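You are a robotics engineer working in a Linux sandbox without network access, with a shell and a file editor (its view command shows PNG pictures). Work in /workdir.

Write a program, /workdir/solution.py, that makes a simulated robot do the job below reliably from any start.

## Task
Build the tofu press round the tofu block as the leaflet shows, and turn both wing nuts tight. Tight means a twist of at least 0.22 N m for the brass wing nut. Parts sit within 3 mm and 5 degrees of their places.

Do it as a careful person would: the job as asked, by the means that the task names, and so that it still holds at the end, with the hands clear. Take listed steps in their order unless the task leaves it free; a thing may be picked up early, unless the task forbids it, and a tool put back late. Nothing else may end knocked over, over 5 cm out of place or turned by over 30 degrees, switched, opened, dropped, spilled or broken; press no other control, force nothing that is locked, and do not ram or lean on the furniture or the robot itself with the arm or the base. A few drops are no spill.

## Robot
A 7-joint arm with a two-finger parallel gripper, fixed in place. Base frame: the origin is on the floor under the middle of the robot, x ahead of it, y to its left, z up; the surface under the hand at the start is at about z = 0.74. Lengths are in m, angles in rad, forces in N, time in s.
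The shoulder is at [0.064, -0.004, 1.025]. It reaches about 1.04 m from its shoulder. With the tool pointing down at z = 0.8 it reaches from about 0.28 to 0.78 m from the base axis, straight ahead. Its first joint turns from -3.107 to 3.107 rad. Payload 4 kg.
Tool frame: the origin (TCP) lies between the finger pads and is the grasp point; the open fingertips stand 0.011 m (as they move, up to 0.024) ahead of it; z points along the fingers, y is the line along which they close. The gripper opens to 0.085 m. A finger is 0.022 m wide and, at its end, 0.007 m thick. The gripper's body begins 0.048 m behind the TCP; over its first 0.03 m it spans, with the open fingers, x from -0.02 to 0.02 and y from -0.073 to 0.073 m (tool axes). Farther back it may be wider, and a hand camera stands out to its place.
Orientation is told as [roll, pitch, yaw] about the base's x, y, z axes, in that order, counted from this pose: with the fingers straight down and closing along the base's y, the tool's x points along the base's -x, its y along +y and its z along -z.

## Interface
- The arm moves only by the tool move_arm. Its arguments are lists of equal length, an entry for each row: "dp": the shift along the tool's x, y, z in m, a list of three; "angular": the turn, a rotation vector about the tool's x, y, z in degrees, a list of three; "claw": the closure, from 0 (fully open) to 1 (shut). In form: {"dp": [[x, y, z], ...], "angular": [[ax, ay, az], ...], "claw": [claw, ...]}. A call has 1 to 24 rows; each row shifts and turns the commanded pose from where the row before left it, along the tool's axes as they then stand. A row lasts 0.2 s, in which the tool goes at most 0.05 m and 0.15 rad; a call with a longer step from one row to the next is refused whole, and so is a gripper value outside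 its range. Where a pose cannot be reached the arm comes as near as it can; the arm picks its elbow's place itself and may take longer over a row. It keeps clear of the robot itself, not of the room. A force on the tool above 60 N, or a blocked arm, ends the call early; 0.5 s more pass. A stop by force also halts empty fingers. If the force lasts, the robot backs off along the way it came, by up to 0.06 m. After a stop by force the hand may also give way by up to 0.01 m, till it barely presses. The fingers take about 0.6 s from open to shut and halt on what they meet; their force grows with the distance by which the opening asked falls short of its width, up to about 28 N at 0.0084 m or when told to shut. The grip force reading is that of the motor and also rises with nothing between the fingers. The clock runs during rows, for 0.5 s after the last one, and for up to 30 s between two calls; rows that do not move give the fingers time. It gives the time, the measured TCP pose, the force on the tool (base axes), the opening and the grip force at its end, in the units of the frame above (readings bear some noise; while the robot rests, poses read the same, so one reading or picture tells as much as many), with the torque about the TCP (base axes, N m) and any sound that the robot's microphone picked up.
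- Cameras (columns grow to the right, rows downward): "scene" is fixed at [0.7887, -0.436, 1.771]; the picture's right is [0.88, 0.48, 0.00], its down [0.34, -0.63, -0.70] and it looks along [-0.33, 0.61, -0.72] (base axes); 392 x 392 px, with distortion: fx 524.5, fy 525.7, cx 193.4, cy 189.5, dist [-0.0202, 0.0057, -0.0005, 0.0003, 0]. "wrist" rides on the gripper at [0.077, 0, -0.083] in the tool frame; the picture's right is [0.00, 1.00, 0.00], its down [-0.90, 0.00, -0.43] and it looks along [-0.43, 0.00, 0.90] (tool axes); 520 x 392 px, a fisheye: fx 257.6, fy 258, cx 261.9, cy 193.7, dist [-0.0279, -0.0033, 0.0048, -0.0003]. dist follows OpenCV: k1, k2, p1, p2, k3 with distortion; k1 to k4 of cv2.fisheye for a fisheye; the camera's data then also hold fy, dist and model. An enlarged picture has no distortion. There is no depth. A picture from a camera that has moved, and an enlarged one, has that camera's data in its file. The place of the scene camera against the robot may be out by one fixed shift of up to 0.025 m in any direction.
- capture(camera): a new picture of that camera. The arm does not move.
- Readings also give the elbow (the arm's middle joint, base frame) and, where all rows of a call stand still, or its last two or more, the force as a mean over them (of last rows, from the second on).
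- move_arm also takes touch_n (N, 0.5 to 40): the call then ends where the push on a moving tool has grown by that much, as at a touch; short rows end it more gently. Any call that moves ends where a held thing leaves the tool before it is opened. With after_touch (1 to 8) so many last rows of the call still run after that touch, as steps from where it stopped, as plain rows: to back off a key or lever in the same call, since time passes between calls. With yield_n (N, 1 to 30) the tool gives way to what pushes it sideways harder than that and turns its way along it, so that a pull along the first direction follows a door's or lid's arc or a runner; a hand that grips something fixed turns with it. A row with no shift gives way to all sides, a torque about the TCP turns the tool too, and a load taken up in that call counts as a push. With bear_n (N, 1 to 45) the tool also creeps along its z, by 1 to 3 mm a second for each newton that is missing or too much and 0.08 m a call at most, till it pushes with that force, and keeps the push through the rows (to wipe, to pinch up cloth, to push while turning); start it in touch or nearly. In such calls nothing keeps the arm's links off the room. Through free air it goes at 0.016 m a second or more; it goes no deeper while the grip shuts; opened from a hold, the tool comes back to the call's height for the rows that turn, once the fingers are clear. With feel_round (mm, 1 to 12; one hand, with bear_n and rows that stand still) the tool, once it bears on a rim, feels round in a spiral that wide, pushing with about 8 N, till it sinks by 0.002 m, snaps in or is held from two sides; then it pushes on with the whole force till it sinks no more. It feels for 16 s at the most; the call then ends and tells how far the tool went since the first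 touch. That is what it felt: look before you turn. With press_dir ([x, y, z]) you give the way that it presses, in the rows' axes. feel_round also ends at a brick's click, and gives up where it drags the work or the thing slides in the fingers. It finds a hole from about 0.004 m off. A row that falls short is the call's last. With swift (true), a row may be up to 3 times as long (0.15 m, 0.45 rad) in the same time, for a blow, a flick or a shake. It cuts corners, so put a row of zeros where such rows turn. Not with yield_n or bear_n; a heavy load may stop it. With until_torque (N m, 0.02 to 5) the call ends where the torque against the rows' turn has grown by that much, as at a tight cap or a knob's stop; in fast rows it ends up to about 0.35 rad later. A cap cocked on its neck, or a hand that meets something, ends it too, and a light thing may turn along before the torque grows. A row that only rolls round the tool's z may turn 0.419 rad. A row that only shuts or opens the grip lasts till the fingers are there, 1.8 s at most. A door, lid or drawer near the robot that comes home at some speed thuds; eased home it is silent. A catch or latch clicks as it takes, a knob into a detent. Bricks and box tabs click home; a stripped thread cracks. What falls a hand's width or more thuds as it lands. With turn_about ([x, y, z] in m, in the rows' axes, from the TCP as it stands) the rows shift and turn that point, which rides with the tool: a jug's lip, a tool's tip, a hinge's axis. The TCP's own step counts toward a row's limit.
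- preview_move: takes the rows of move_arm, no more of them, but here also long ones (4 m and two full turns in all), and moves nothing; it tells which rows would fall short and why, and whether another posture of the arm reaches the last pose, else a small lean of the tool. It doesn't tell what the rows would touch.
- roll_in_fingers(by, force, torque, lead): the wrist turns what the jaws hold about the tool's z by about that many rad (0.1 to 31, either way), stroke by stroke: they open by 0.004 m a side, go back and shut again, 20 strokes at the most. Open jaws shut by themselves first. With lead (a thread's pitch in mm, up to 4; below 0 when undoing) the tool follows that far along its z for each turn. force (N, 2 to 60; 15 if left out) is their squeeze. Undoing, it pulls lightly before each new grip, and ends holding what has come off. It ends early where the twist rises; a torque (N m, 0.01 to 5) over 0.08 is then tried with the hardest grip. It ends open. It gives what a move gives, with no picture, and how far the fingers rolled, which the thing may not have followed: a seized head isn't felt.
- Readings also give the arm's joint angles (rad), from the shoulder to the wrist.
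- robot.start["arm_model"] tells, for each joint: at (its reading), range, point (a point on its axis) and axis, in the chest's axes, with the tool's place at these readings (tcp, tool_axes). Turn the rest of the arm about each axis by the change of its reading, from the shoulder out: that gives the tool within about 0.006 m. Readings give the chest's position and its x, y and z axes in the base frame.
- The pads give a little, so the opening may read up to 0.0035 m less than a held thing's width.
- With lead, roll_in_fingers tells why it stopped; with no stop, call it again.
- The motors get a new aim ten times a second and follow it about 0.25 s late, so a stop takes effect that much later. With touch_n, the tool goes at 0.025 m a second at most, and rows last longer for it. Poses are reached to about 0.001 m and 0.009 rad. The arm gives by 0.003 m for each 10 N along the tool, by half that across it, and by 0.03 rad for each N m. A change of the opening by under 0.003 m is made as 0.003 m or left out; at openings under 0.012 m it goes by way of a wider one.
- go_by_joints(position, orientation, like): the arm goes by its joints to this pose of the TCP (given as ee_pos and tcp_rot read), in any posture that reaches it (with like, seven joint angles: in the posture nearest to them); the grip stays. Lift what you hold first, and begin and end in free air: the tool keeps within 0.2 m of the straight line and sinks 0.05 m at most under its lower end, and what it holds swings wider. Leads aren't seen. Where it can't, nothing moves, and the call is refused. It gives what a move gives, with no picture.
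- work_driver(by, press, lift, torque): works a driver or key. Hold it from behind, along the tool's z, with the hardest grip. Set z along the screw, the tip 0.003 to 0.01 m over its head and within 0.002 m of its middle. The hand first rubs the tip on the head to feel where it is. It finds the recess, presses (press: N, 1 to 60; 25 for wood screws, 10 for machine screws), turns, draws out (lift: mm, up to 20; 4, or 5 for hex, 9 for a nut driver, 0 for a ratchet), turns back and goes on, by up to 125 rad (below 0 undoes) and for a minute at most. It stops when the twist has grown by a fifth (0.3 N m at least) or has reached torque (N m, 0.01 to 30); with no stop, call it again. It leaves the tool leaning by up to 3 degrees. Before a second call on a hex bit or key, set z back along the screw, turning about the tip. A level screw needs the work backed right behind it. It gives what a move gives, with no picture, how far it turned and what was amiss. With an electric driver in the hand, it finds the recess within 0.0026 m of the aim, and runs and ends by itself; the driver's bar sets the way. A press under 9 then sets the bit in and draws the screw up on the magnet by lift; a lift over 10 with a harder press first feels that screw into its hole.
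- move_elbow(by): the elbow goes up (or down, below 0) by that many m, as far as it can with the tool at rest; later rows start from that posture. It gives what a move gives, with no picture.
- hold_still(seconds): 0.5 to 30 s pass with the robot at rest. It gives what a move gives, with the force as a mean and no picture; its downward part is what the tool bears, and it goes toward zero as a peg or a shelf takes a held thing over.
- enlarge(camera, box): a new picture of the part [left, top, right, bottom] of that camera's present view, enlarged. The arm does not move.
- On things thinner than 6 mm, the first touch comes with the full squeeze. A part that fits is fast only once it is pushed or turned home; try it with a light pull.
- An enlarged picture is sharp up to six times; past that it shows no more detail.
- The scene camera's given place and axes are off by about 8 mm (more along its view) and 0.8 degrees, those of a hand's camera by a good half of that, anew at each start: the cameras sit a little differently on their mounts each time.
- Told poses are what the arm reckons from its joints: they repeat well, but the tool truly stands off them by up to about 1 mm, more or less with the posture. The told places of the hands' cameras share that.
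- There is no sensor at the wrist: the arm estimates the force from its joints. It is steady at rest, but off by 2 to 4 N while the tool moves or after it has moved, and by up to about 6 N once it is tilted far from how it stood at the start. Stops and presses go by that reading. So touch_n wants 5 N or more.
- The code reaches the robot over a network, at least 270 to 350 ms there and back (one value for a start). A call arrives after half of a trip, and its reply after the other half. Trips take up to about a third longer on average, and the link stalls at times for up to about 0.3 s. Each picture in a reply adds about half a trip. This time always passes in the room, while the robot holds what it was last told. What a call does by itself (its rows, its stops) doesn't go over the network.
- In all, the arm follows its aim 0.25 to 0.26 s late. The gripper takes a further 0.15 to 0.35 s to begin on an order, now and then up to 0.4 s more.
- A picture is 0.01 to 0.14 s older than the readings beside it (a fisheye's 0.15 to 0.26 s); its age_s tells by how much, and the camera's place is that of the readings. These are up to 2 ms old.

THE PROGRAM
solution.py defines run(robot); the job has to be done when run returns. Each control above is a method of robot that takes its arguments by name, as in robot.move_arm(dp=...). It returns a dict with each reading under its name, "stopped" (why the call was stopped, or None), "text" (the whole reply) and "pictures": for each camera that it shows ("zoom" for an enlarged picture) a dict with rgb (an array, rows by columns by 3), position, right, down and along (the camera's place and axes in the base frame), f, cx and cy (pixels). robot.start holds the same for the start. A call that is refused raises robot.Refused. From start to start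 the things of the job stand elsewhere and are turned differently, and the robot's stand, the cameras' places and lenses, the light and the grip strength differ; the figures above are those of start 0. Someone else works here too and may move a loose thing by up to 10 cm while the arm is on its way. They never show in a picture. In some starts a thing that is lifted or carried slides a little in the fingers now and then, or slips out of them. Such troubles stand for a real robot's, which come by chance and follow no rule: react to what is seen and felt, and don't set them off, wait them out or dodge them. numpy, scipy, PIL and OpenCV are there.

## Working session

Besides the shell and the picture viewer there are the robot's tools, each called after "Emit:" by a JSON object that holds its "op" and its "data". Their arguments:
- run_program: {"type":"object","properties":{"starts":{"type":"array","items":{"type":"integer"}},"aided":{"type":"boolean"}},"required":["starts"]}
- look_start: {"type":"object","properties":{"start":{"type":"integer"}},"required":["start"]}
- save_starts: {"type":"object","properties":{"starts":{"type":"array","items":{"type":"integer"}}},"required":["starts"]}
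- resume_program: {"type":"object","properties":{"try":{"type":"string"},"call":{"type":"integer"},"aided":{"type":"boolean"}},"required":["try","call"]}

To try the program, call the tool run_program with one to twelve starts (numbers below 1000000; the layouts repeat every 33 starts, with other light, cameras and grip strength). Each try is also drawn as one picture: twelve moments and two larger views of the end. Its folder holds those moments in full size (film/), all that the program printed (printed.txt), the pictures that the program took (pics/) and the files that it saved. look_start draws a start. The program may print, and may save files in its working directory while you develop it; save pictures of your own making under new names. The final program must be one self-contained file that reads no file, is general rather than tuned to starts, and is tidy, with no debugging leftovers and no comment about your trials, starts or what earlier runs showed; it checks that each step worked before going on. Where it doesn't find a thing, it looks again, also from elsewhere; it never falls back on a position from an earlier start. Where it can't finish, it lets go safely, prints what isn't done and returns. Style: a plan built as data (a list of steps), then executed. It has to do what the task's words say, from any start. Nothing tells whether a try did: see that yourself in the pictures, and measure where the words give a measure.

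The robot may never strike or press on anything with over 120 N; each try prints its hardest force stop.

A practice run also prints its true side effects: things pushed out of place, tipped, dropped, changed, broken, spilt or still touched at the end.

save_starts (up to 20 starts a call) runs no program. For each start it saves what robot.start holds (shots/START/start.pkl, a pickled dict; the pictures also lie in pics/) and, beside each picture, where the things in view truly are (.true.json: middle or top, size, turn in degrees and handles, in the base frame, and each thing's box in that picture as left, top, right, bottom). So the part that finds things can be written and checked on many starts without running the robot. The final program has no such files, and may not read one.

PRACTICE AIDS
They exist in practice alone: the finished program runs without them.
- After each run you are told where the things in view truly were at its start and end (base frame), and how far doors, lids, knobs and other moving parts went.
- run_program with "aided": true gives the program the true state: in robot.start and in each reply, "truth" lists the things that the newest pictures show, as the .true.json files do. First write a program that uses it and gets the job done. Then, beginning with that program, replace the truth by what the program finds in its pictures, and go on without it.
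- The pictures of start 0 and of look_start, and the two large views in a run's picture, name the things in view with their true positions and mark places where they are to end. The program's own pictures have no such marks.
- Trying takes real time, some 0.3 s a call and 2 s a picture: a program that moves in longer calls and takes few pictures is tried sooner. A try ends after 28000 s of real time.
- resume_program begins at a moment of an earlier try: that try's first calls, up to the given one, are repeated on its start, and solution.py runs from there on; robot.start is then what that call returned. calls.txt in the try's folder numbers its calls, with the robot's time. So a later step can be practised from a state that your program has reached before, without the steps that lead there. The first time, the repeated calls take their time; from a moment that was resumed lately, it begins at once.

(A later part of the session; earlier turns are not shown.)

Emit:
{"op": "run_program", "data": {"starts": [11239,11571,11902,12234,12565,12896,13227,13558,13891,14222]}}

```text
start 11239: the program ran to its end; ended at 9255 s after 3842 calls; force stops 0; side effects: none; picture: runs/069_start11239/film.png
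truly, at the start (base frame, m): steel press bed middle [0.262, 0.46, 0.805], turned -138.0 degrees; slatted drain board middle [0.513, 0.561, 0.747], turned -24.0 degrees; firm tofu block middle [0.446, 0.193, 0.765], turned -45.0 degrees; long side board middle [0.183, 0.605, 0.78], turned -41.0 degrees; long side board middle [0.216, 0.643, 0.78], turned -41.0 degrees; short end board middle [0.117, 0.53, 0.776], turned -41.0 degrees; short end board middle [0.15, 0.567, 0.776], turned -41.0 degrees; press lid middle [0.572, 0.276, 0.755], turned -54.0 degrees; dark cross bar middle [0.65, 0.355, 0.747], turned -48.0 degrees; brass wing nut middle [0.324, 0.319, 0.749], turned -22.0 degrees; brass wing nut middle [0.139, 0.739, 0.749], turned -109.0 degrees; blue tofu dish middle [0.446, 0.193, 0.745], turned -42.0 degrees
truly, at the end (base frame, m): steel press bed middle [0.262, 0.46, 0.805], turned -138.0 degrees; slatted drain board middle [0.262, 0.46, 0.765], turned 42.0 degrees; firm tofu block middle [0.262, 0.46, 0.792], turned 42.0 degrees; long side board middle [0.286, 0.433, 0.788], turned -138.0 degrees; long side board middle [0.238, 0.487, 0.788], turned -138.0 degrees; short end board middle [0.119, 0.522, 0.776], turned -38.0 degrees; short end board middle [0.146, 0.559, 0.776], turned -38.0 degrees; press lid middle [0.572, 0.276, 0.755], turned -54.0 degrees; dark cross bar middle [0.65, 0.355, 0.747], turned -48.0 degrees; brass wing nut middle [0.324, 0.319, 0.749], turned -22.0 degrees; brass wing nut middle [0.139, 0.739, 0.749], turned -109.0 degrees; blue tofu dish middle [0.446, 0.193, 0.745], turned -42.0 degrees; leaflet middle [0.713, 0.628, 0.873], turned -47.0 degrees
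 nor pushed.
While fitting the second long board: the long board can be neither gripped nor pushed.
While fitting the second long board: the long board can be neither gripped nor pushed.
While fitting the second long board: the long board can be neither gripped nor pushed.
While fitting the second long board: the long board can be neither gripped nor pushed.
While finding all parts: the short board cannot be found.
While fitting the second long board: the long board can be neither gripped nor pushed.
While finding all parts: the short board cannot be found.
While finding all parts: the short board cannot be found.
While fitting the second long board: the long board can be neither gripped nor pushed.
While finding all parts: the short board cannot be found.
While finding all parts: the short board cannot be found.
While fitting the second long board: the long board can be neither gripped nor pushed.
While fitting the second long board: the long board can be neither gripped nor pushed.
While fitting the second long board: the long board can be neither gripped nor pushed.
While finding all parts: the short board cannot be found.
While fitting the second long board: the long board can be neither gripped nor pushed.
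While finding all parts: the short board cannot be found.
While fitting the second long board: the long board can be neither gripped nor pushed.
While fitting the second long board: the long board can be neither gripped nor pushed.
While fitting the second long board: the long board can be neither gripped nor pushed.
While fitting the second long board: the long board can be neither gripped nor pushed.
While fitting the first short board: the short board can be neither gripped nor pushed.
While finding all parts: the short board cannot be found.
While finding all parts: the short board cannot be found.
While fitting the first short board: the short board can be neither gripped nor pushed.
While finding all parts: the short board cannot be found.
While finding all parts: the short board cannot be found.
While finding all parts: the short board cannot be found.
While finding all parts: the short board cannot be found.
While finding all parts: the short board cannot be found.
Not done: finding all parts; fitting the first short board; fitting the second short board; fitting the lid; fitting the cross bar; fitting the first wing nut; tightening the first wing nut; fitting the second wing nut; tightening the second wing nut; checking the finished press.

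start 11571: the program ran to its end; ended at 2686 s after 1195 calls; force stops 0; side effects: none; picture: runs/069_start11571/film.png
truly, at the start (base frame, m): steel press bed middle [0.339, 0.492, 0.805], turned -42.0 degrees; slatted drain board middle [0.468, 0.572, 0.747], turned -48.0 degrees; firm tofu block middle [0.427, 0.229, 0.765], turned -19.0 degrees; long side board middle [0.188, 0.694, 0.78], turned -67.0 degrees; long side board middle [0.234, 0.713, 0.78], turned -67.0 degrees; short end board middle [0.096, 0.655, 0.776], turned -67.0 degrees; short end board middle [0.142, 0.674, 0.776], turned -67.0 degrees; press lid middle [0.621, 0.157, 0.755], turned 70.0 degrees; dark cross bar middle [0.57, 0.389, 0.747], turned 95.0 degrees; brass wing nut middle [0.348, 0.629, 0.749], turned -64.0 degrees; brass wing nut middle [0.225, 0.345, 0.749], turned -49.0 degrees
truly, at the end (base frame, m): steel press bed middle [0.339, 0.492, 0.805], turned -42.0 degrees; firm tofu block middle [0.339, 0.492, 0.792], turned 137.0 degrees; long side board middle [0.363, 0.518, 0.788], turned -43.0 degrees; long side board middle [0.315, 0.465, 0.788], turned 137.0 degrees; short end board middle [0.379, 0.455, 0.792], turned -133.0 degrees; short end board middle [0.3, 0.528, 0.792], turned -133.0 degrees; press lid middle [0.339, 0.492, 0.828], turned 138.0 degrees; dark cross bar middle [0.339, 0.492, 0.851], turned 137.0 degrees; brass wing nut middle [0.274, 0.551, 0.87], turned -79.0 degrees; brass wing nut middle [0.404, 0.432, 0.87], turned 69.0 degrees; board rack middle [0.167, 0.685, 0.749], turned -67.0 degrees; blue tofu dish middle [0.427, 0.228, 0.745], turned -16.0 degrees; leaflet middle [0.645, 0.668, 0.873], turned -37.0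 degrees
While fitting the tofu: the tofu slipped out of the fingers.
While fitting the tofu: the tofu slipped out of the fingers.
While fitting the tofu: the tofu slipped out of the fingers.
A wing nut is down on the bar with a twist of 0.79 N m.
A wing nut is down on the bar with a twist of 0.75 N m.
The press is built and both wing nuts are tight.

start 11902: the program ran to its end; ended at 2689 s after 1265 calls; force stops 0; side effects: none; picture: runs/069_start11902/film.png
truly, at the start (base frame, m): steel press bed middle [0.331, 0.431, 0.805], turned 135.0 degrees; slatted drain board middle [0.585, 0.184, 0.747], turned -29.0 degrees; firm tofu block middle [0.391, 0.171, 0.765], turned -42.0 degrees; long side board middle [0.126, 0.547, 0.78], turned -27.0 degrees; long side board middle [0.149, 0.591, 0.78], turned -27.0 degrees; short end board middle [0.08, 0.458, 0.776], turned -27.0 degrees; short end board middle [0.103, 0.502, 0.776], turned -27.0 degrees; press lid middle [0.791, 0.208, 0.755], turned 111.0 degrees; dark cross bar middle [0.559, 0.372, 0.747], turned -43.0 degrees; brass wing nut middle [0.171, 0.349, 0.749], turned 151.0 degrees; brass wing nut middle [0.271, 0.25, 0.749], turned 133.0 degrees; blue tofu dish middle [0.391, 0.171, 0.745], turned -39.0 degrees
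truly, at the end (base frame, m): steel press bed middle [0.331, 0.431, 0.805], turned 135.0 degrees; long side board middle [0.305, 0.406, 0.788], turned -46.0 degrees; long side board middle [0.356, 0.456, 0.788], turned -46.0 degrees; short end board middle [0.292, 0.47, 0.792], turned 44.0 degrees; short end board middle [0.368, 0.392, 0.792], turned 45.0 degrees; press lid middle [0.331, 0.43, 0.828], turned -45.0 degrees; dark cross bar middle [0.331, 0.43, 0.851], turned 134.0 degrees; brass wing nut middle [0.393, 0.368, 0.87], turned 65.0 degrees; brass wing nut middle [0.269, 0.493, 0.87], turned 97.0 degrees; board rack middle [0.115, 0.524, 0.749], turned -27.0 degrees; blue tofu dish middle [0.391, 0.171, 0.745], turned -39.0 degrees; leaflet middle [0.667, 0.576, 0.873], turned -41.0 degrees
A wing nut is down on the bar with a twist of 0.77 N m.
While fitting the second wing nut: the wing nut slipped out of the fingers.
While fitting the second wing nut: the wing nut slipped out of the fingers.
While fitting the second wing nut: the wing nut is not where it was.
While fitting the second wing nut: the wing nut is not where it was.
A wing nut is down on the bar with a twist of 0.52 N m.
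The press is built and both wing nuts are tight.

start 12234: the program ran to its end; ended at 2456 s after 1169 calls; force stops 0; side effects: none; picture: runs/069_start12234/film.png
truly, at the start (base frame, m): steel press bed middle [0.576, 0.185, 0.805], turned 37.0 degrees; slatted drain board middle [0.374, 0.183, 0.747], turned 95.0 degrees; firm tofu block middle [0.347, -0.139, 0.765], turned -90.0 degrees; long side board middle [0.638, 0.447, 0.78], turned -66.0 degrees; long side board middle [0.684, 0.468, 0.78], turned -66.0 degrees; short end board middle [0.547, 0.406, 0.776], turned -66.0 degrees; short end board middle [0.593, 0.427, 0.776], turned -66.0 degrees; press lid middle [0.486, -0.221, 0.755], turned 57.0 degrees; dark cross bar middle [0.721, -0.13, 0.747], turned -157.0 degrees; brass wing nut middle [0.404, 0.518, 0.749], turned 40.0 degrees; brass wing nut middle [0.312, 0.273, 0.749], turned -56.0 degrees
truly, at the end (base frame, m): steel press bed middle [0.576, 0.185, 0.805], turned 37.0 degrees; firm tofu block middle [0.578, 0.186, 0.792], turned 37.0 degrees; long side board middle [0.598, 0.156, 0.788], turned -143.0 degrees; long side board middle [0.554, 0.214, 0.788], turned -143.0 degrees; short end board middle [0.619, 0.217, 0.792], turned 127.0 degrees; short end board middle [0.533, 0.153, 0.792], turned -53.0 degrees; press lid middle [0.577, 0.186, 0.828], turned 37.0 degrees; dark cross bar middle [0.577, 0.186, 0.851], turned -143.0 degrees; brass wing nut middle [0.506, 0.132, 0.87], turned 18.0 degrees; brass wing nut middle [0.647, 0.238, 0.87], turned -158.0 degrees; leaflet middle [0.848, 0.156, 0.873], turned -90.0 degrees; board rack middle [0.627, 0.442, 0.749], turned -66.0 degrees;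 blue tofu dish middle [0.347, -0.139, 0.745], turned -87.0 degrees
While fitting the drain board: the drain board is not where it was.
While fitting the first short board: the short board is not where it was.
A wing nut is down on the bar with a twist of 0.73 N m.
A wing nut is down on the bar with a twist of 0.73 N m.
The press is built and both wing nuts are tight.

start 12565: the program ran to its end; ended at 2211 s after 1036 calls; force stops 0; side effects: none; picture: runs/069_start12565/film.png
truly, at the start (base frame, m): steel press bed middle [0.565, 0.185, 0.805], turned 90.0 degrees; slatted drain board middle [0.348, 0.083, 0.747], turned 169.0 degrees; firm tofu block middle [0.326, -0.107, 0.765], turned -104.0 degrees; long side board middle [0.487, 0.447, 0.78], turned -98.0 degrees; long side board middle [0.537, 0.44, 0.78], turned -98.0 degrees; short end board middle [0.388, 0.461, 0.776], turned -98.0 degrees; short end board middle [0.437, 0.454, 0.776], turned -98.0 degrees; press lid middle [0.645, -0.173, 0.755], turned -165.0 degrees; dark cross bar middle [0.515, -0.049, 0.747], turned -103.0 degrees; brass wing nut middle [0.416, 0.154, 0.749], turned 150.0 degrees; brass wing nut middle [0.279, 0.349, 0.749], turned 112.0 degrees
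truly, at the end (base frame, m): steel press bed middle [0.565, 0.185, 0.805], turned 90.0 degrees; long side board middle [0.529, 0.186, 0.788], turned -90.0 degrees; long side board middle [0.601, 0.186, 0.788], turned -90.0 degrees; short end board middle [0.565, 0.24, 0.792], turned 180.0 degrees; short end board middle [0.564, 0.131, 0.792], turned 180.0 degrees; press lid middle [0.566, 0.185, 0.828], turned -90.0 degrees; dark cross bar middle [0.565, 0.185, 0.851], turned -90.0 degrees; brass wing nut middle [0.565, 0.097, 0.87], turned 20.0 degrees; brass wing nut middle [0.565, 0.273, 0.87], turned -129.0 degrees; leaflet middle [0.777, 0.156, 0.873], turned -84.0 degrees; board rack middle [0.462, 0.451, 0.749], turned -98.0 degrees; blue tofu dish middle [0.326, -0.107, 0.745], turned -101.0 degrees
While fitting the lid: the lid slipped out of the fingers.
A wing nut is down on the bar with a twist of 0.85 N m.
A wing nut is down on the bar with a twist of 0.65 N m.
The press is built and both wing nuts are tight.

start 12896: the program ran to its end; ended at 2256 s after 1107 calls; force stops 0; side effects: none; picture: runs/069_start12896/film.png
truly, at the start (base frame, m): steel press bed middle [0.544, 0.245, 0.805], turned 128.0 degrees; slatted drain board middle [0.636, -0.017, 0.747], turned -68.0 degrees; firm tofu block middle [0.344, -0.077, 0.765], turned -73.0 degrees; long side board middle [0.437, 0.514, 0.78], turned -85.0 degrees; long side board middle [0.487, 0.519, 0.78], turned -85.0 degrees; short end board middle [0.338, 0.506, 0.776], turned -85.0 degrees; short end board middle [0.387, 0.51, 0.776], turned -85.0 degrees; press lid middle [0.51, 0.026, 0.755], turned 149.0 degrees; dark cross bar middle [0.617,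 -0.157, 0.747], turned 178.0 degrees; brass wing nut middle [0.24, 0.548, 0.749], turned 75.0 degrees; brass wing nut middle [0.381, 0.225, 0.749], turned 168.0 degrees
truly, at the end (base frame, m): steel press bed middle [0.543, 0.244, 0.805], turned 128.0 degrees; long side board middle [0.514, 0.223, 0.788], turned 128.0 degrees; long side board middle [0.571, 0.267, 0.788], turned 128.0 degrees; short end board middle [0.51, 0.287, 0.792], turned -142.0 degrees; short end board middle [0.576, 0.202, 0.792], turned -142.0 degrees; press lid middle [0.543, 0.245, 0.828], turned 128.0 degrees; dark cross bar middle [0.543, 0.245, 0.851], turned 127.0 degrees; brass wing nut middle [0.597, 0.175, 0.87], turned -150.0 degrees; brass wing nut middle [0.489, 0.314, 0.87], turned 63.0 degrees; leaflet middle [0.789, 0.163, 0.873], turned -90.0 degrees; board rack middle [0.412, 0.512, 0.749], turned -85.0 degrees; blue tofu dish middle [0.344, -0.077, 0.745], turned -70.0 degrees
While fitting the lid: the lid slipped out of the fingers.
A wing nut is down on the bar with a twist of 0.63 N m.
A wing nut is down on the bar with a twist of 0.79 N m.
The press is built and both wing nuts are tight.

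start 13227: the program ran to its end; ended at 2199 s after 1029 calls; force stops 0; side effects: none; picture: runs/069_start13227/film.png
truly, at the start (base frame, m): steel press bed middle [0.536, 0.049, 0.805], turned 159.0 degrees; slatted drain board middle [0.744, 0.174, 0.747], turned 97.0 degrees; firm tofu block middle [0.496, -0.183, 0.765], turned -97.0 degrees; long side board middle [0.589, 0.334, 0.78], turned -86.0 degrees; long side board middle [0.639, 0.337, 0.78], turned -86.0 degrees; short end board middle [0.489, 0.327, 0.776], turned -86.0 degrees; short end board middle [0.539, 0.33, 0.776], turned -86.0 degrees; press lid middle [0.55, -0.379, 0.755], turned 152.0 degrees; dark cross bar middle [0.712, -0.117, 0.747], turned 98.0 degrees; brass wing nut middle [0.41, 0.323, 0.749], turned -15.0 degrees; brass wing nut middle [0.471, 0.527, 0.749], turned 109.0 degrees; board rack middle [0.564, 0.332, 0.749], turned -86.0 degrees
truly, at the end (base frame, m): steel press bed middle [0.536, 0.049, 0.805], turned 159.0 degrees; long side board middle [0.549, 0.083, 0.788], turned 159.0 degrees; long side board middle [0.523, 0.016, 0.788], turned 159.0 degrees; short end board middle [0.586, 0.029, 0.792], turned -111.0 degrees; short end board middle [0.486, 0.069, 0.792], turned -112.0 degrees; press lid middle [0.536, 0.049, 0.828], turned 158.0 degrees; dark cross bar middle [0.536, 0.05, 0.851], turned 158.0 degrees; brass wing nut middle [0.618, 0.017, 0.87], turned -154.0 degrees; brass wing nut middle [0.454, 0.082, 0.87], turned 26.0 degrees; board rack middle [0.564, 0.332, 0.749], turned -86.0 degrees; blue tofu dish middle [0.496, -0.183, 0.745], turned -94.0 degrees; leaflet middle [0.943, 0.105, 0.873], turned -91.0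 degrees
While fitting the drain board: the drain board slipped out of the fingers.
While fitting the cross bar: the cross bar slipped out of the fingers.
A wing nut is down on the bar with a twist of 0.70 N m.
A wing nut is down on the bar with a twist of 0.87 N m.
The press is built and both wing nuts are tight.

start 13558: the program ran to its end; ended at 2232 s after 1051 calls; force stops 0; side effects: none; picture: runs/069_start13558/film.png
truly, at the start (base frame, m): steel press bed middle [0.616, 0.177, 0.805], turned -6.0 degrees; slatted drain board middle [0.544, 0.005, 0.747], turned 110.0 degrees; firm tofu block middle [0.422, -0.105, 0.765], turned -100.0 degrees; long side board middle [0.533, 0.445, 0.78], turned -118.0 degrees; long side board middle [0.577, 0.422, 0.78], turned -118.0 degrees; short end board middle [0.444, 0.492, 0.776], turned -118.0 degrees; short end board middle [0.488, 0.468, 0.776], turned -118.0 degrees; press lid middle [0.416, 0.08, 0.755], turned 83.0 degrees; dark cross bar middle [0.729, -0.22, 0.747], turned 173.0 degrees; brass wing nut middle [0.629, 0.305, 0.749], turned -124.0 degrees; brass wing nut middle [0.456, 0.3, 0.749], turned -137.0 degrees; blue tofu dish middle [0.422, -0.105, 0.745], turned -97.0 degrees
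truly, at the end (base frame, m): steel press bed middle [0.616, 0.177, 0.805], turned -6.0 degrees; long side board middle [0.612, 0.142, 0.788], turned 174.0 degrees; long side board middle [0.62, 0.213, 0.788], turned 174.0 degrees; short end board middle [0.563, 0.183, 0.792], turned -96.0 degrees; short end board middle [0.67, 0.172, 0.792], turned -96.0 degrees; press lid middle [0.617, 0.178, 0.828], turned -6.0 degrees; dark cross bar middle [0.617, 0.177, 0.851], turned 173.0 degrees; brass wing nut middle [0.704, 0.168, 0.87], turned 41.0 degrees; brass wing nut middle [0.529, 0.187, 0.87], turned 41.0 degrees; board rack middle [0.51, 0.457, 0.749], turned -118.0 degrees; leaflet middle [0.894, 0.174, 0.873], turned -90.0 degrees
A wing nut is down on the bar with a twist of 0.70 N m.
A wing nut is down on the bar with a twist of 0.91 N m.
The press is built and both wing nuts are tight.

start 13891: the program ran to its end; ended at 2153 s after 1029 calls; force stops 0; side effects: none; picture: runs/069_start13891/film.png
truly, at the start (base frame, m): steel press bed middle [0.604, 0.273, 0.805], turned -174.0 degrees; slatted drain board middle [0.583, 0.072, 0.747], turned 12.0 degrees; firm tofu block middle [0.406, -0.04, 0.765], turned -90.0 degrees; long side board middle [0.549, 0.439, 0.78], turned -97.0 degrees; long side board middle [0.599, 0.433, 0.78], turned -97.0 degrees; short end board middle [0.45, 0.451, 0.776], turned -97.0 degrees; short end board middle [0.5, 0.445, 0.776], turned -97.0 degrees; press lid middle [0.538, -0.117, 0.755], turned -63.0 degrees; dark cross bar middle [0.66, -0.101, 0.747], turned -87.0 degrees; brass wing nut middle [0.353, 0.206, 0.749], turned -38.0 degrees; brass wing nut middle [0.364,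 0.375, 0.749], turned -176.0 degrees
truly, at the end (base frame, m): steel press bed middle [0.604, 0.273, 0.805], turned -175.0 degrees; firm tofu block middle [0.605, 0.273, 0.792], turned 6.0 degrees; long side board middle [0.601, 0.308, 0.788], turned -175.0 degrees; long side board middle [0.608, 0.237, 0.788], turned -175.0 degrees; short end board middle [0.658, 0.278, 0.792], turned 95.0 degrees; short end board middle [0.551, 0.268, 0.792], turned -85.0 degrees; press lid middle [0.605, 0.273, 0.828], turned 5.0 degrees; dark cross bar middle [0.605, 0.273, 0.851], turned 5.0 degrees; brass wing nut middle [0.516, 0.264, 0.87], turned 50.0 degrees; brass wing nut middle [0.692, 0.281, 0.87], turned 51.0 degrees; board rack middle [0.524, 0.442, 0.749], turned -97.0 degrees; leaflet middle [0.86, 0.169, 0.873], turned -90.0 degrees
While fitting the drain board: the drain board is not between the fingers.
A wing nut is down on the bar with a twist of 0.69 N m.
A wing nut is down on the bar with a twist of 0.78 N m.
The press is built and both wing nuts are tight.

start 14222: the program ran to its end; ended at 7262 s after 3386 calls; force stops 0; side effects: none; picture: runs/069_start14222/film.png
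truly, at the start (base frame, m): steel press bed middle [0.233, 0.402, 0.805], turned -47.0 degrees; slatted drain board middle [0.495, 0.403, 0.747], turned -104.0 degrees; firm tofu block middle [0.462, 0.162, 0.765], turned -53.0 degrees; long side board middle [0.291, 0.639, 0.78], turned -49.0 degrees; long side board middle [0.329, 0.672, 0.78], turned -49.0 degrees; short end board middle [0.215, 0.574, 0.776], turned -49.0 degrees; short end board middle [0.253, 0.607, 0.776], turned -49.0 degrees; press lid middle [0.67, 0.143, 0.755], turned 53.0 degrees; dark cross bar middle [0.707, 0.381, 0.747], turned -51.0 degrees; brass wing nut middle [0.344, 0.489, 0.749], turned -81.0 degrees; brass wing nut middle [0.043, 0.704, 0.749], turned -160.0 degrees
truly, at the end (base frame, m): steel press bed middle [0.233, 0.402, 0.805], turned -47.0 degrees; firm tofu block middle [0.232, 0.402, 0.792], turned 133.0 degrees; long side board middle [0.26, 0.426, 0.788], turned -48.0 degrees; long side board middle [0.207, 0.378, 0.788], turned 132.0 degrees; short end board middle [0.27, 0.362, 0.792], turned -137.0 degrees; short end board middle [0.197, 0.442, 0.792], turned 42.0 degrees; press lid middle [0.233, 0.401, 0.828], turned 133.0 degrees; dark cross bar middle [0.232, 0.402, 0.851], turned 133.0 degrees; brass wing nut middle [0.293, 0.337, 0.87], turned 58.0 degrees; brass wing nut middle [0.287, 0.676, 0.759], turned -70.0 degrees; board rack middle [0.272, 0.623, 0.749], turned -50.0 degrees; leaflet middle [0.545, 0.764, 0.873], turned -47.0 degrees
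While fitting the cross bar: the cross bar slipped out of the fingers.
While fitting the first wing nut: the wing nut is not between the fingers.
While fitting the first wing nut: the wing nut is not between the fingers.
While fitting the first wing nut: the wing nut is not between the fingers.
A wing nut is down on the bar with a twist of 0.77 N m.
While fitting the second wing nut: the wing nut slipped out of the fingers.
While fitting the second wing nut: the wing nut slipped out of the fingers.
While finding all parts: the wing nut cannot be found.
While finding all parts: the wing nut cannot be found.
While finding all parts: the wing nut cannot be found.
While finding all parts: the wing nut cannot be found.
While finding all parts: the wing nut cannot be found.
While finding all parts: the wing nut cannot be found.
While finding all parts: the wing nut cannot be found.
While finding all parts: the wing nut cannot be found.
While finding all parts: the wing nut cannot be found.
While finding all parts: the wing nut cannot be found.
While finding all parts: the wing nut cannot be found.
While finding all parts: the wing nut cannot be found.
While finding all parts: the wing nut cannot be found.
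While finding all parts: the wing nut cannot be found.
While finding all parts: the wing nut cannot be found.
While finding all parts: the wing nut cannot be found.
While finding all parts: the wing nut cannot be found.
While finding all parts: the wing nut cannot be found.
While finding all parts: the wing nut cannot be found.
While finding all parts: the wing nut cannot be found.
Not done: finding all parts; fitting the second wing nut; tightening the second wing nut; checking the finished press.
```

View /workdir/runs/069_start11239/film.png

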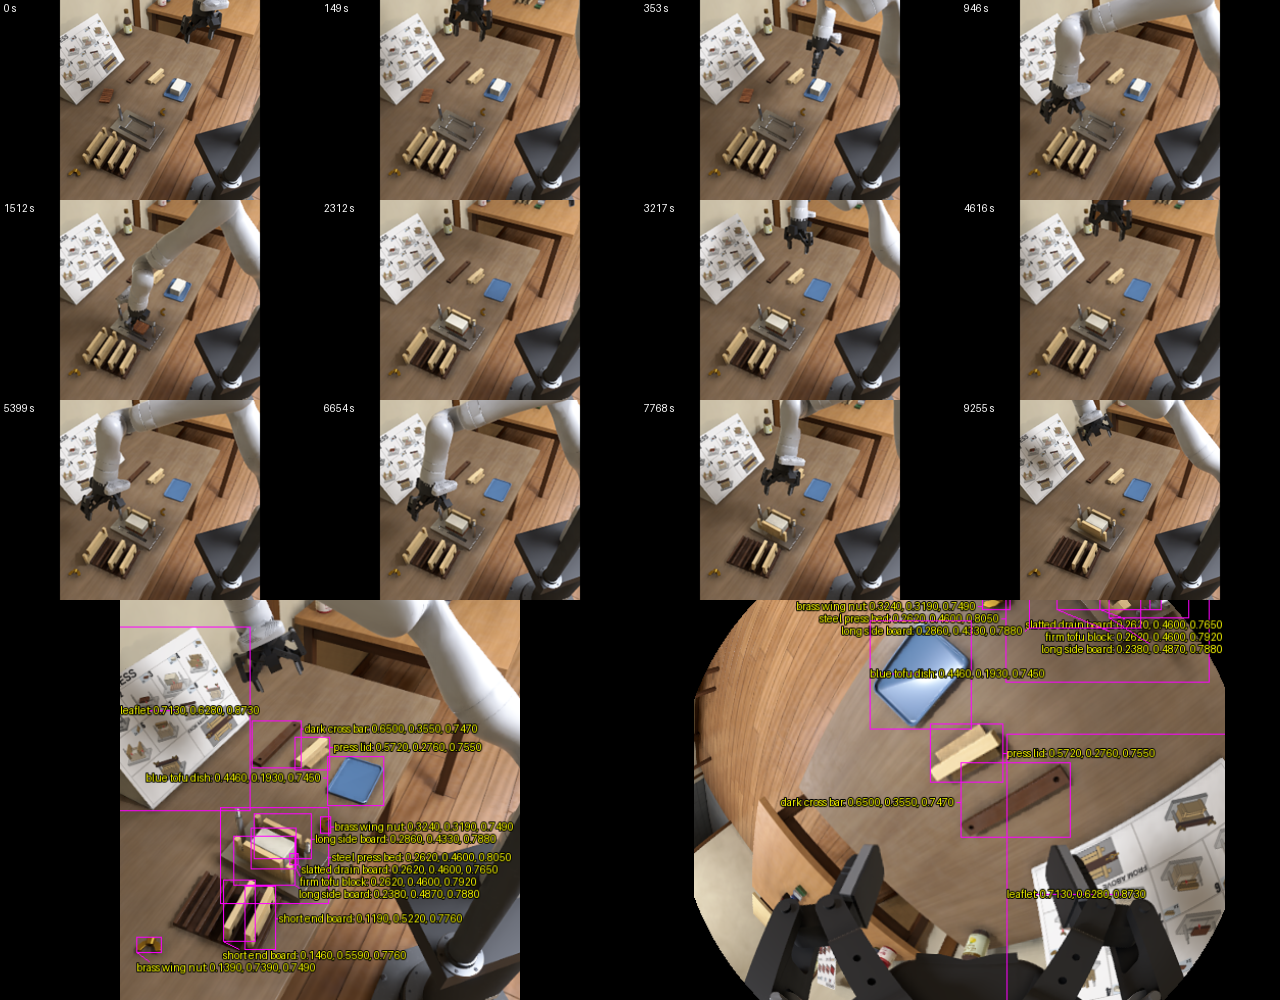

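View /workdir/runs/069_start14222/film.png

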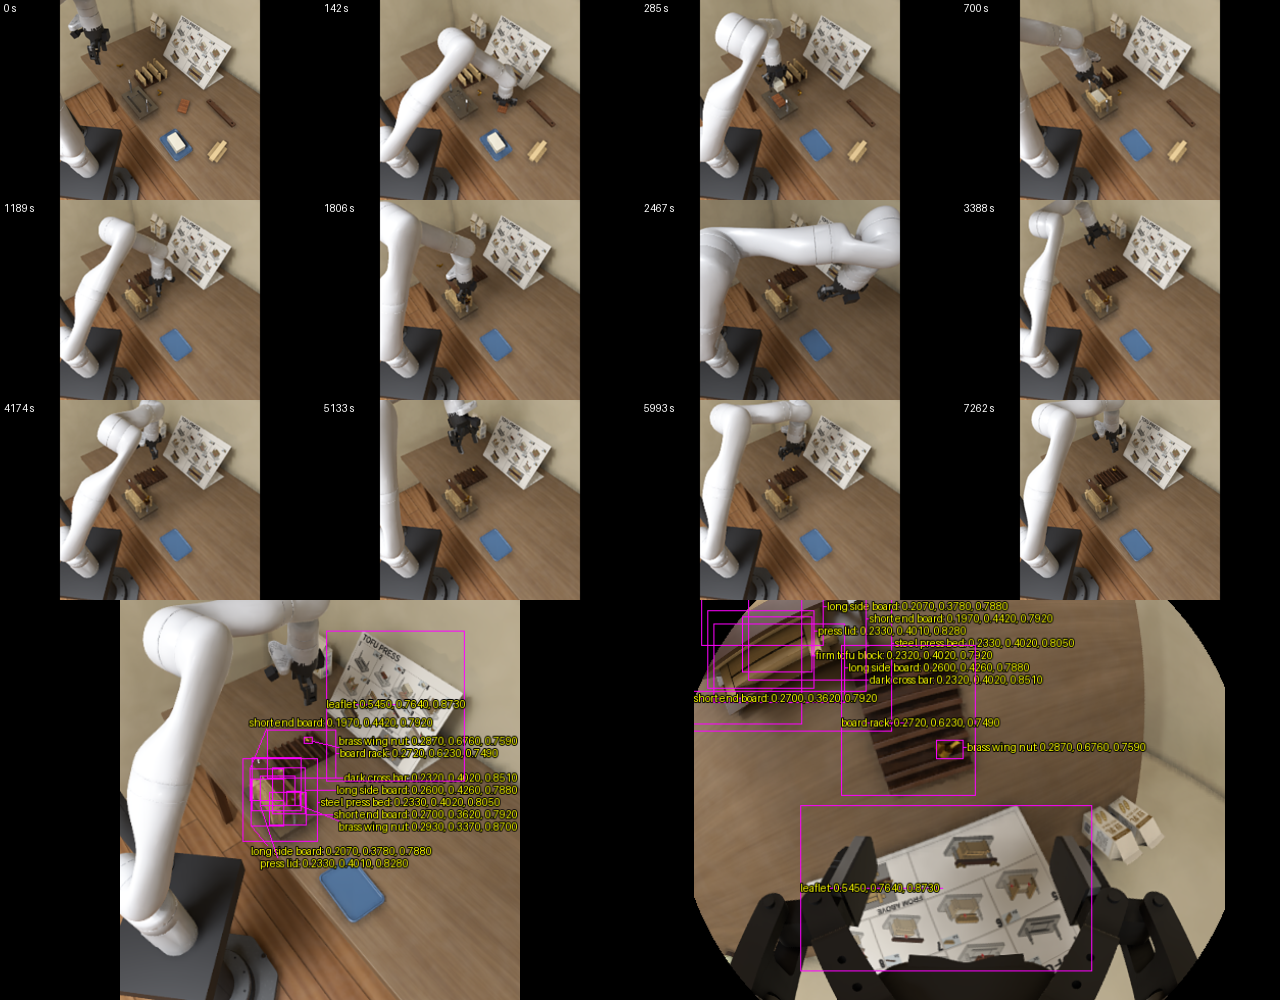

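```bash
cd /workdir && uniq -c runs/069_start11239/printed.txt | head -24 | cut -c1-150; cat src/g_hands.py
```

```text
      2 While finding all parts: the short board cannot be found.
      1 While fitting the second long board: the long board can be neither gripped nor pushed.
      1 While finding all parts: the short board cannot be found.
      5 While fitting the second long board: the long board can be neither gripped nor pushed.
      1 While finding all parts: the short board cannot be found.
      1 While fitting the second long board: the long board can be neither gripped nor pushed.
      2 While finding all parts: the short board cannot be found.
      1 While fitting the second long board: the long board can be neither gripped nor pushed.
      2 While finding all parts: the short board cannot be found.
      3 While fitting the second long board: the long board can be neither gripped nor pushed.
      1 While finding all parts: the short board cannot be found.
      1 While fitting the second long board: the long board can be neither gripped nor pushed.
      1 While finding all parts: the short board cannot be found.
      4 While fitting the second long board: the long board can be neither gripped nor pushed.
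      1 While fitting the first short board: the short board can be neither gripped nor pushed.
      2 While finding all parts: the short board cannot be found.
      1 While fitting the first short board: the short board can be neither gripped nor pushed.
      5 While finding all parts: the short board cannot be found.
      1 Not done: finding all parts; fitting the first short board; fitting the second short board; fitting the lid; fitting the cross bar; fitting th


# ---------------------------------------------------------------- taking, putting down and fitting

END_DIP, END_PLAY = 3.2 * MM, 2.5 * MM


class Handler(Lookout):
    """Takes parts and sets them down, looking before and after."""

    def __init__(self, robot):
        super().__init__(robot)
        self.barred = set()

    def measure(self, thing, otherwise=None, least=FOUND):
        """Looks closely at a thing on the table or in the hand; tells how far it had moved."""
        before = thing.pose
        views = self.close_views(self.outline(thing), 14)
        share = track(views, thing, self.things, otherwise)
        if thing.squeezed and not thing.held:
            share = gauge(views, thing, self.things)
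        moved = norm(apply(thing.pose, thing.shape.corners) - apply(before, thing.shape.corners)).max()
        note("  measure", snap(views, self.things, [thing]), thing.name, share, tw(inv(before) @ thing.pose))
        if share < least:
            thing.pose = before
            raise Lost(thing)
        return moved

    def take(self, move):
        """Picks a part up; False if it was found so far from its place that the grip must be chosen anew."""
        part, grip, arm = move.part, move.grip, self.arm
        way = way_out(part.pose @ move.approach)
        self.ready(grip.width + 2 * move.room)
        self.travel(shift(*way * HOVER) @ part.pose @ move.approach)
        mistakable = sum(part.resembles(t) for t in self.things if not t.seat) > 1
        if self.measure(part, least=0.73 if mistakable else FOUND) > 5 * MM:
            return False
        tool, part.seat = part.pose @ move.approach, None
        self.move(self.kin.within_reach(shift(*way * 0.04) @ tool))
        if self.lower(tool) > 2 * MM:
            self.barred.add((part, grip))
            raise Lost(part, "cannot be reached that way")
        if part.kind.soft:
            caught, part.squeezed = arm.grip_softly(abs(grip.tool[:3, 1]) @ part.shape.size), True
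        else:
            arm.grip(0)
            caught = abs(arm.opening - grip.width) < 6 * MM
        note("  grip", part.name, arm.opening * 1000, arm.stopped, arm.force)
        if not caught:
            arm.grip(grip.width + 2 * move.room)
            self.barred.add((part, grip))
            raise Lost(part, "is not between the fingers")
        slid = twist(inv(arm.tool) @ tool) * [1, 0, 1, 0, 1, 0]
        part.pose, unmoved = (pose(slid[:3], slid[3:]) @ inv(T) for T in (grip.tool, move.approach))
        part.held, self.load, self.width, self.barred = True, part, grip.width, set()
        if part.kind is TOFU_BLOCK and grip.width > 45 * MM:
            part.shape = tofu_block(arm.opening / MM)
        self.rise(np.clip(np.ptp(self.outline(part)[:, 2]) + 0.015, 0.035, 0.08), way)
        self.measure(part, None if np.allclose(part.pose, unmoved) else unmoved)
        return True

    def let_go(self, room=ROOM):
        part = self.load
        part.pose, part.shape, part.held, self.load = self.where(part), part.kind.shape, False, None
        self.arm.grip(max(self.width, self.arm.opening) + 2 * room)

    def put_down(self, move):
        """Sets the load on the table: square if the hand has room for that, else as it is, to right itself."""
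        part, planner = self.load, Planner(self, self.load)
        tool = move.to @ inv(part.pose)
        if planner.efforts(shift(z=MM), tool[None], hand(self.width).corners[None])[0] == np.inf:
            tool = move.to @ move.grip.tool
        self.travel(lifted(tool, 0.03))
        for height in (0.008, 0.3 * MM):
            self.measure(part)
            lowest = min(apply(tool @ part.pose, part.shape.points)[:, 2].min(),
                         apply(tool, hand(self.width).corners)[:, 2].min() - MM)
            if self.lower(self.kin.within_reach(lifted(tool, TABLE_Z + height - lowest))) > 5 * MM:
                raise Trouble(f"there is no room to put the {part.name} down")
        self.let_go()
        part.pose = shift(*(part.middle - apply(move.to, part.shape.middle))[:2]) @ move.to
        self.rise(HOVER)
        self.measure(part)

    def feel_round(self):
        """Bears lightly on the load and feels round for the place where it sinks in."""
        p0 = self.arm.tool
        self.arm.send([Arm.STILL] * 2, bear_n=6, feel_round=4, press_dir=(-self.arm.tool[2, :3]).tolist())
        self.arm.aim = self.arm.tool
        note("  feel", (self.arm.tool - p0)[:3, 3] * 1000, self.arm.force, self.robot.log[-1][2]["text"][-300:])
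        self.check_load()

    def shove(self, part):
        """Moves a part that cannot be gripped a little way with the fingertips."""
        start, end = Planner(self, part).stroke(self.random)
        note(" shove", part.name, tw(part.pose), tw(start), tw(end))
        self.ready(0)
        self.travel(lifted(start, HOVER))
        if self.measure(part) < 5 * MM:
            self.move(lifted(start, 0.03))
            short = self.lower(start, push=6)
            self.arm.follow([lifted(end, max(short - MM, 0))], step=4 * MM, touch_n=12)
            part.seat, self.barred = None, set()
            raise Lost(part, "had to be pushed free")

    def free_hand(self):
        """Sets down whatever may still be held; tells where the part has to be looked for."""
        part = self.load
        if not self.fingers_empty():
            self.rise(HOVER)
            tool = Planner(self, part).parking(self.arm.tool)
            self.travel(lifted(tool, 0.04))
            self.lower(tool, push=6)
        self.let_go()
        spot, part.pose = part.middle, None
        return spot

    def recover(self, trouble):
        """Frees the hand, backs off and looks anew where things may have changed."""
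        lost = trouble.thing if isinstance(trouble, Lost) else None
        spots = [lost.middle if lost and lost.pose is not None and not lost.held else self.arm.tool[:3, 3]]
        if self.load:
            spots.insert(0, self.free_hand())
        if self.lowest(self.arm.tool) < self.ceiling():
            self.rise(HOVER)
        if self.rim is not None:
            self.review(spots[0], suspect=lost)
            if norm(spots[-1][:2] - spots[0][:2]) > 0.1:
                self.review(spots[-1])
            self.find_missing()


class Builder(Handler):
    """Fits parts into the seats on the bed."""

    def __init__(self, robot, seats):
        super().__init__(robot)
        self.seats, self.order, self.inspected = seats, [seat.kind for seat in seats], False

    def occupant(self, seat):
        return next((t for t in self.things if t.seat is seat), None)

    def loose(self, kind):
        """The parts of a kind that are not fitted; one that lies on the bed or has tumbled comes alone."""
        parts = [t for t in self.things if t.kind is kind and t.pose is not None and not t.seat]
        tumbled = [t for t in parts if t.pose[2, :3] @ kind.rests[0][2, :3] < 0.9 and t.kind is not WING_NUT]
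        return [t for t in parts if self.on_bed(t)] or tumbled or parts

    def on_bed(self, part):
        points = apply(inv(self.bed.pose) @ part.pose, part.shape.points)
        return (abs(points[:, :2]) < BED.high[:2] - 5 * MM).all(1).any()

    def advance(self, parts, seat, direct=True):
        """Makes the next move of one of the parts; tells its place on the bed if it is now held ready for that."""
        targets = [self.bed.pose @ place for place in seat.places]
        moves = [Planner(self, part).first_move(targets, seat.entry + 5 * MM, direct) for part in parts]
        if not any(moves):
            return self.shove(self.random.choice(parts))
        move = min(filter(None, moves), key=lambda move: move.cost)
        note(" move", move.part.name, move.final, move.cost, move.room * 1000, tw(move.part.pose), tw(move.to), tw(move.grip.tool))
        if self.take(move):
            return inv(self.bed.pose) @ move.to if move.final else self.put_down(move)

    def fetch(self, seat):
        """Clears the way to a seat and gets a part into the hand for it; tells which way round it goes in."""
        for _ in range(20):
            stage, parts = self.order.index(seat.kind), self.loose(seat.kind)
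            on_top = [t for t in self.things if t.kind.grips and t.pose is not None and self.on_bed(t)
                      and (not t.seat or self.order.index(t.kind) > stage)]
            if not parts or any(t.tight for t in on_top):
                raise Trouble(f"there is no {seat.kind.name} to be had")
            if on_top and on_top != parts[:1]:
                part = max(on_top, key=lambda t: self.outline(t)[:, 2].max() + (not t.seat and t not in parts))
                self.advance([part], self.seats[self.order.index(part.kind)], direct=False)
            elif (place := self.advance(parts, seat)) is not None:
                return place
        raise Trouble(f"the {seat.kind.name} could not be got into a fitting grip")

    def look_at_bed(self, inertia=0.0):
        """Measures the bed with what is built on it, and the part in the hand."""
        bed, before, held = self.bed, self.bed.pose, self.load.pose
        bed.pose = on_table(*before[:2, 3], heading(before))
        views = self.close_views(np.vstack([self.outline(t) for t in (bed, self.load)]), 0)
        found = fit(views, {bed: sigmas(2, 2, 0.4, 0.03, 0.03, 1)}, self.things, reaches=WIDE_REACH)[bed][0]
        if found < 0.4:
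            note("  bed", snap(views, self.things, [bed]), found)
            bed.pose = before
            raise Lost(bed)
        self.carry_along(before)
        share = track(views, self.load, self.things, inertia=inertia)
        note("  bed", snap(views, self.things, [bed, self.load]), tw(inv(before) @ bed.pose), found, tw(inv(held) @ self.load.pose), share)
        if share < 0.75:
            self.load.pose = held
            self.measure(self.load)

    def tool_for(self, place, height):
        """The tool's pose with the load over a place on the bed, tipped a little if the arm needs that."""
        over = self.bed.pose @ lifted(place, height)
        tools = [self.kin.tipped(over @ inv(self.load.pose), over[:3, 3], angle)
                 for angle in np.linspace(0, 1.3 * MOST_TIP, 20)]
        return tools[np.argmax(self.kin.reaches(np.array(tools)))]

    def line_up(self, place, height):
        """Holds the load that high over its place, looking and correcting till it is true."""
        for _ in range(4):
            aimed = self.tool_for(place, height)
            self.move(self.kin.within_reach(aimed), step=0.01)
            expected = aimed @ self.load.pose, self.bed.pose
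            self.look_at_bed()
            off = misfit(self.load.shape, inv(self.bed.pose) @ aimed @ self.load.pose, inv(expected[1]) @ expected[0])
            if norm(off[:3]) + norm(off[3:]) * norm(self.load.shape.size) / 2 < 1.6 * MM:
                break
        self.move(self.tool_for(place, height), step=0.003)

    def clearance(self, place, height):
        """How far the opened hand keeps off what is built, with the load that high over a place."""
        built = [(t.shape, t.pose) for t in self.things if t.seat or t is self.bed]
        return gap(self.width + 6 * MM, self.tool_for(place, height), built)

    def release_height(self, seat, place):
        """How far over its place the load must be let go for the hand to keep off what is built."""
        least = seat.entry - 0.5 * MM if seat.snug else 0.7 * MM
        for height in np.arange(least, np.clip(seat.entry / 3, least + 2.5 * MM, 0.02), 0.5 * MM):
            if self.clearance(place, height) > 1.2 * MM:
                return height
        raise Trouble(f"the {self.load.name} sits badly in the fingers")

    def dipped(self, place, end):
        """A place, with that end of the load dipped and drawn back from the end of the recess."""
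        return place @ shift(-end * END_PLAY) @ turn(y=end * END_DIP / self.load.shape.high[0])

    def leading_end(self, seat, place):
        """The end that goes first into a snug seat: the one under the camera, if the hand has room for that."""
        front = np.sign(self.load.pose[0, 0]) * seat.snug
        rooms = [min(self.clearance(self.dipped(place, end), seat.entry), 3 * MM) for end in (front, -front)]
        return -front if rooms[1] > rooms[0] + 1.2 * MM else front

    def insert(self, seat, place):
        """Lowers the load into its place; where it catches, lifts it, looks and tries again.

        In a snug seat one end dips in short of the recess's end, and then slides up to that.
        """
        part, top = self.load, seat.entry + 5 * MM + END_DIP * seat.snug
        self.travel(self.tool_for(self.dipped(place, self.leading_end(seat, place)), seat.entry + 0.04))
        self.measure(part)
        self.look_at_bed()
        for attempt, aside in enumerate(np.array([(0, 0), (0, 0), (0, 1), (0, -1), (1, 0), (-1, 0)]) * MM):
            end = self.leading_end(seat, place)
            aim = self.dipped(place, end) @ shift(*aside)
            self.line_up(aim, top)
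            height = self.release_height(seat, aim)
            note("  at entry", misfit(part.shape, self.where(part), self.bed.pose @ aim) * [1e3, 1e3, 1e3, 57.3, 57.3, 57.3], height * 1000, "end", end * np.sign(part.pose[0, 0]))
            heights = np.linspace(top, height, int((top - height) / (3.9 * MM)) + 2)[1:]
            short = self.lower(*[self.tool_for(aim, h) for h in heights])
            if short > 2 * MM and part.kind is WING_NUT:
                self.feel_round()
            self.look_at_bed(inertia=0.12)
            off = misfit(part.shape, self.where(part), self.bed.pose @ aim)
            leeway = np.clip(seat.entry / 3, 2.2 * MM, 4 * MM) + 0.4 * MM * attempt * (short < MM)
            note("  down", short * 1000, off * [1e3, 1e3, 1e3, 57.3, 57.3, 57.3], self.arm.force)
            if off[2] - end * off[4] * part.shape.high[0] < height + leeway and norm(off[3:]) < 4 * DEG:
                if seat.snug:
                    slide = (self.bed.pose @ place)[:3, 0] * end * (END_PLAY + 1.5 * MM)
                    self.arm.follow([shift(*slide) @ self.arm.aim], step=MM, touch_n=7)
                return
            self.rise(top - off[2])
        raise Trouble(f"the {part.name} does not go into its place")

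    def install(self, seat):
        """Brings a part into the seat, unless one has fallen into it, and checks that it sits there."""
        part = next((t for t in self.loose(seat.kind) if self.sits_in(t, seat)), None)
        if not part:
            place, part = self.fetch(seat), self.load
            self.insert(seat, place)
            self.let_go(3 * MM)
            part.pose = self.bed.pose @ place
            self.rise(0.05)
        part.seat, part.tight, self.inspected = seat, False, False
        self.review(self.bed.middle, (0.27, 0.27, 0.27))
        if not part.seat:
            print(f"The {part.name} does not sit right yet.")
```

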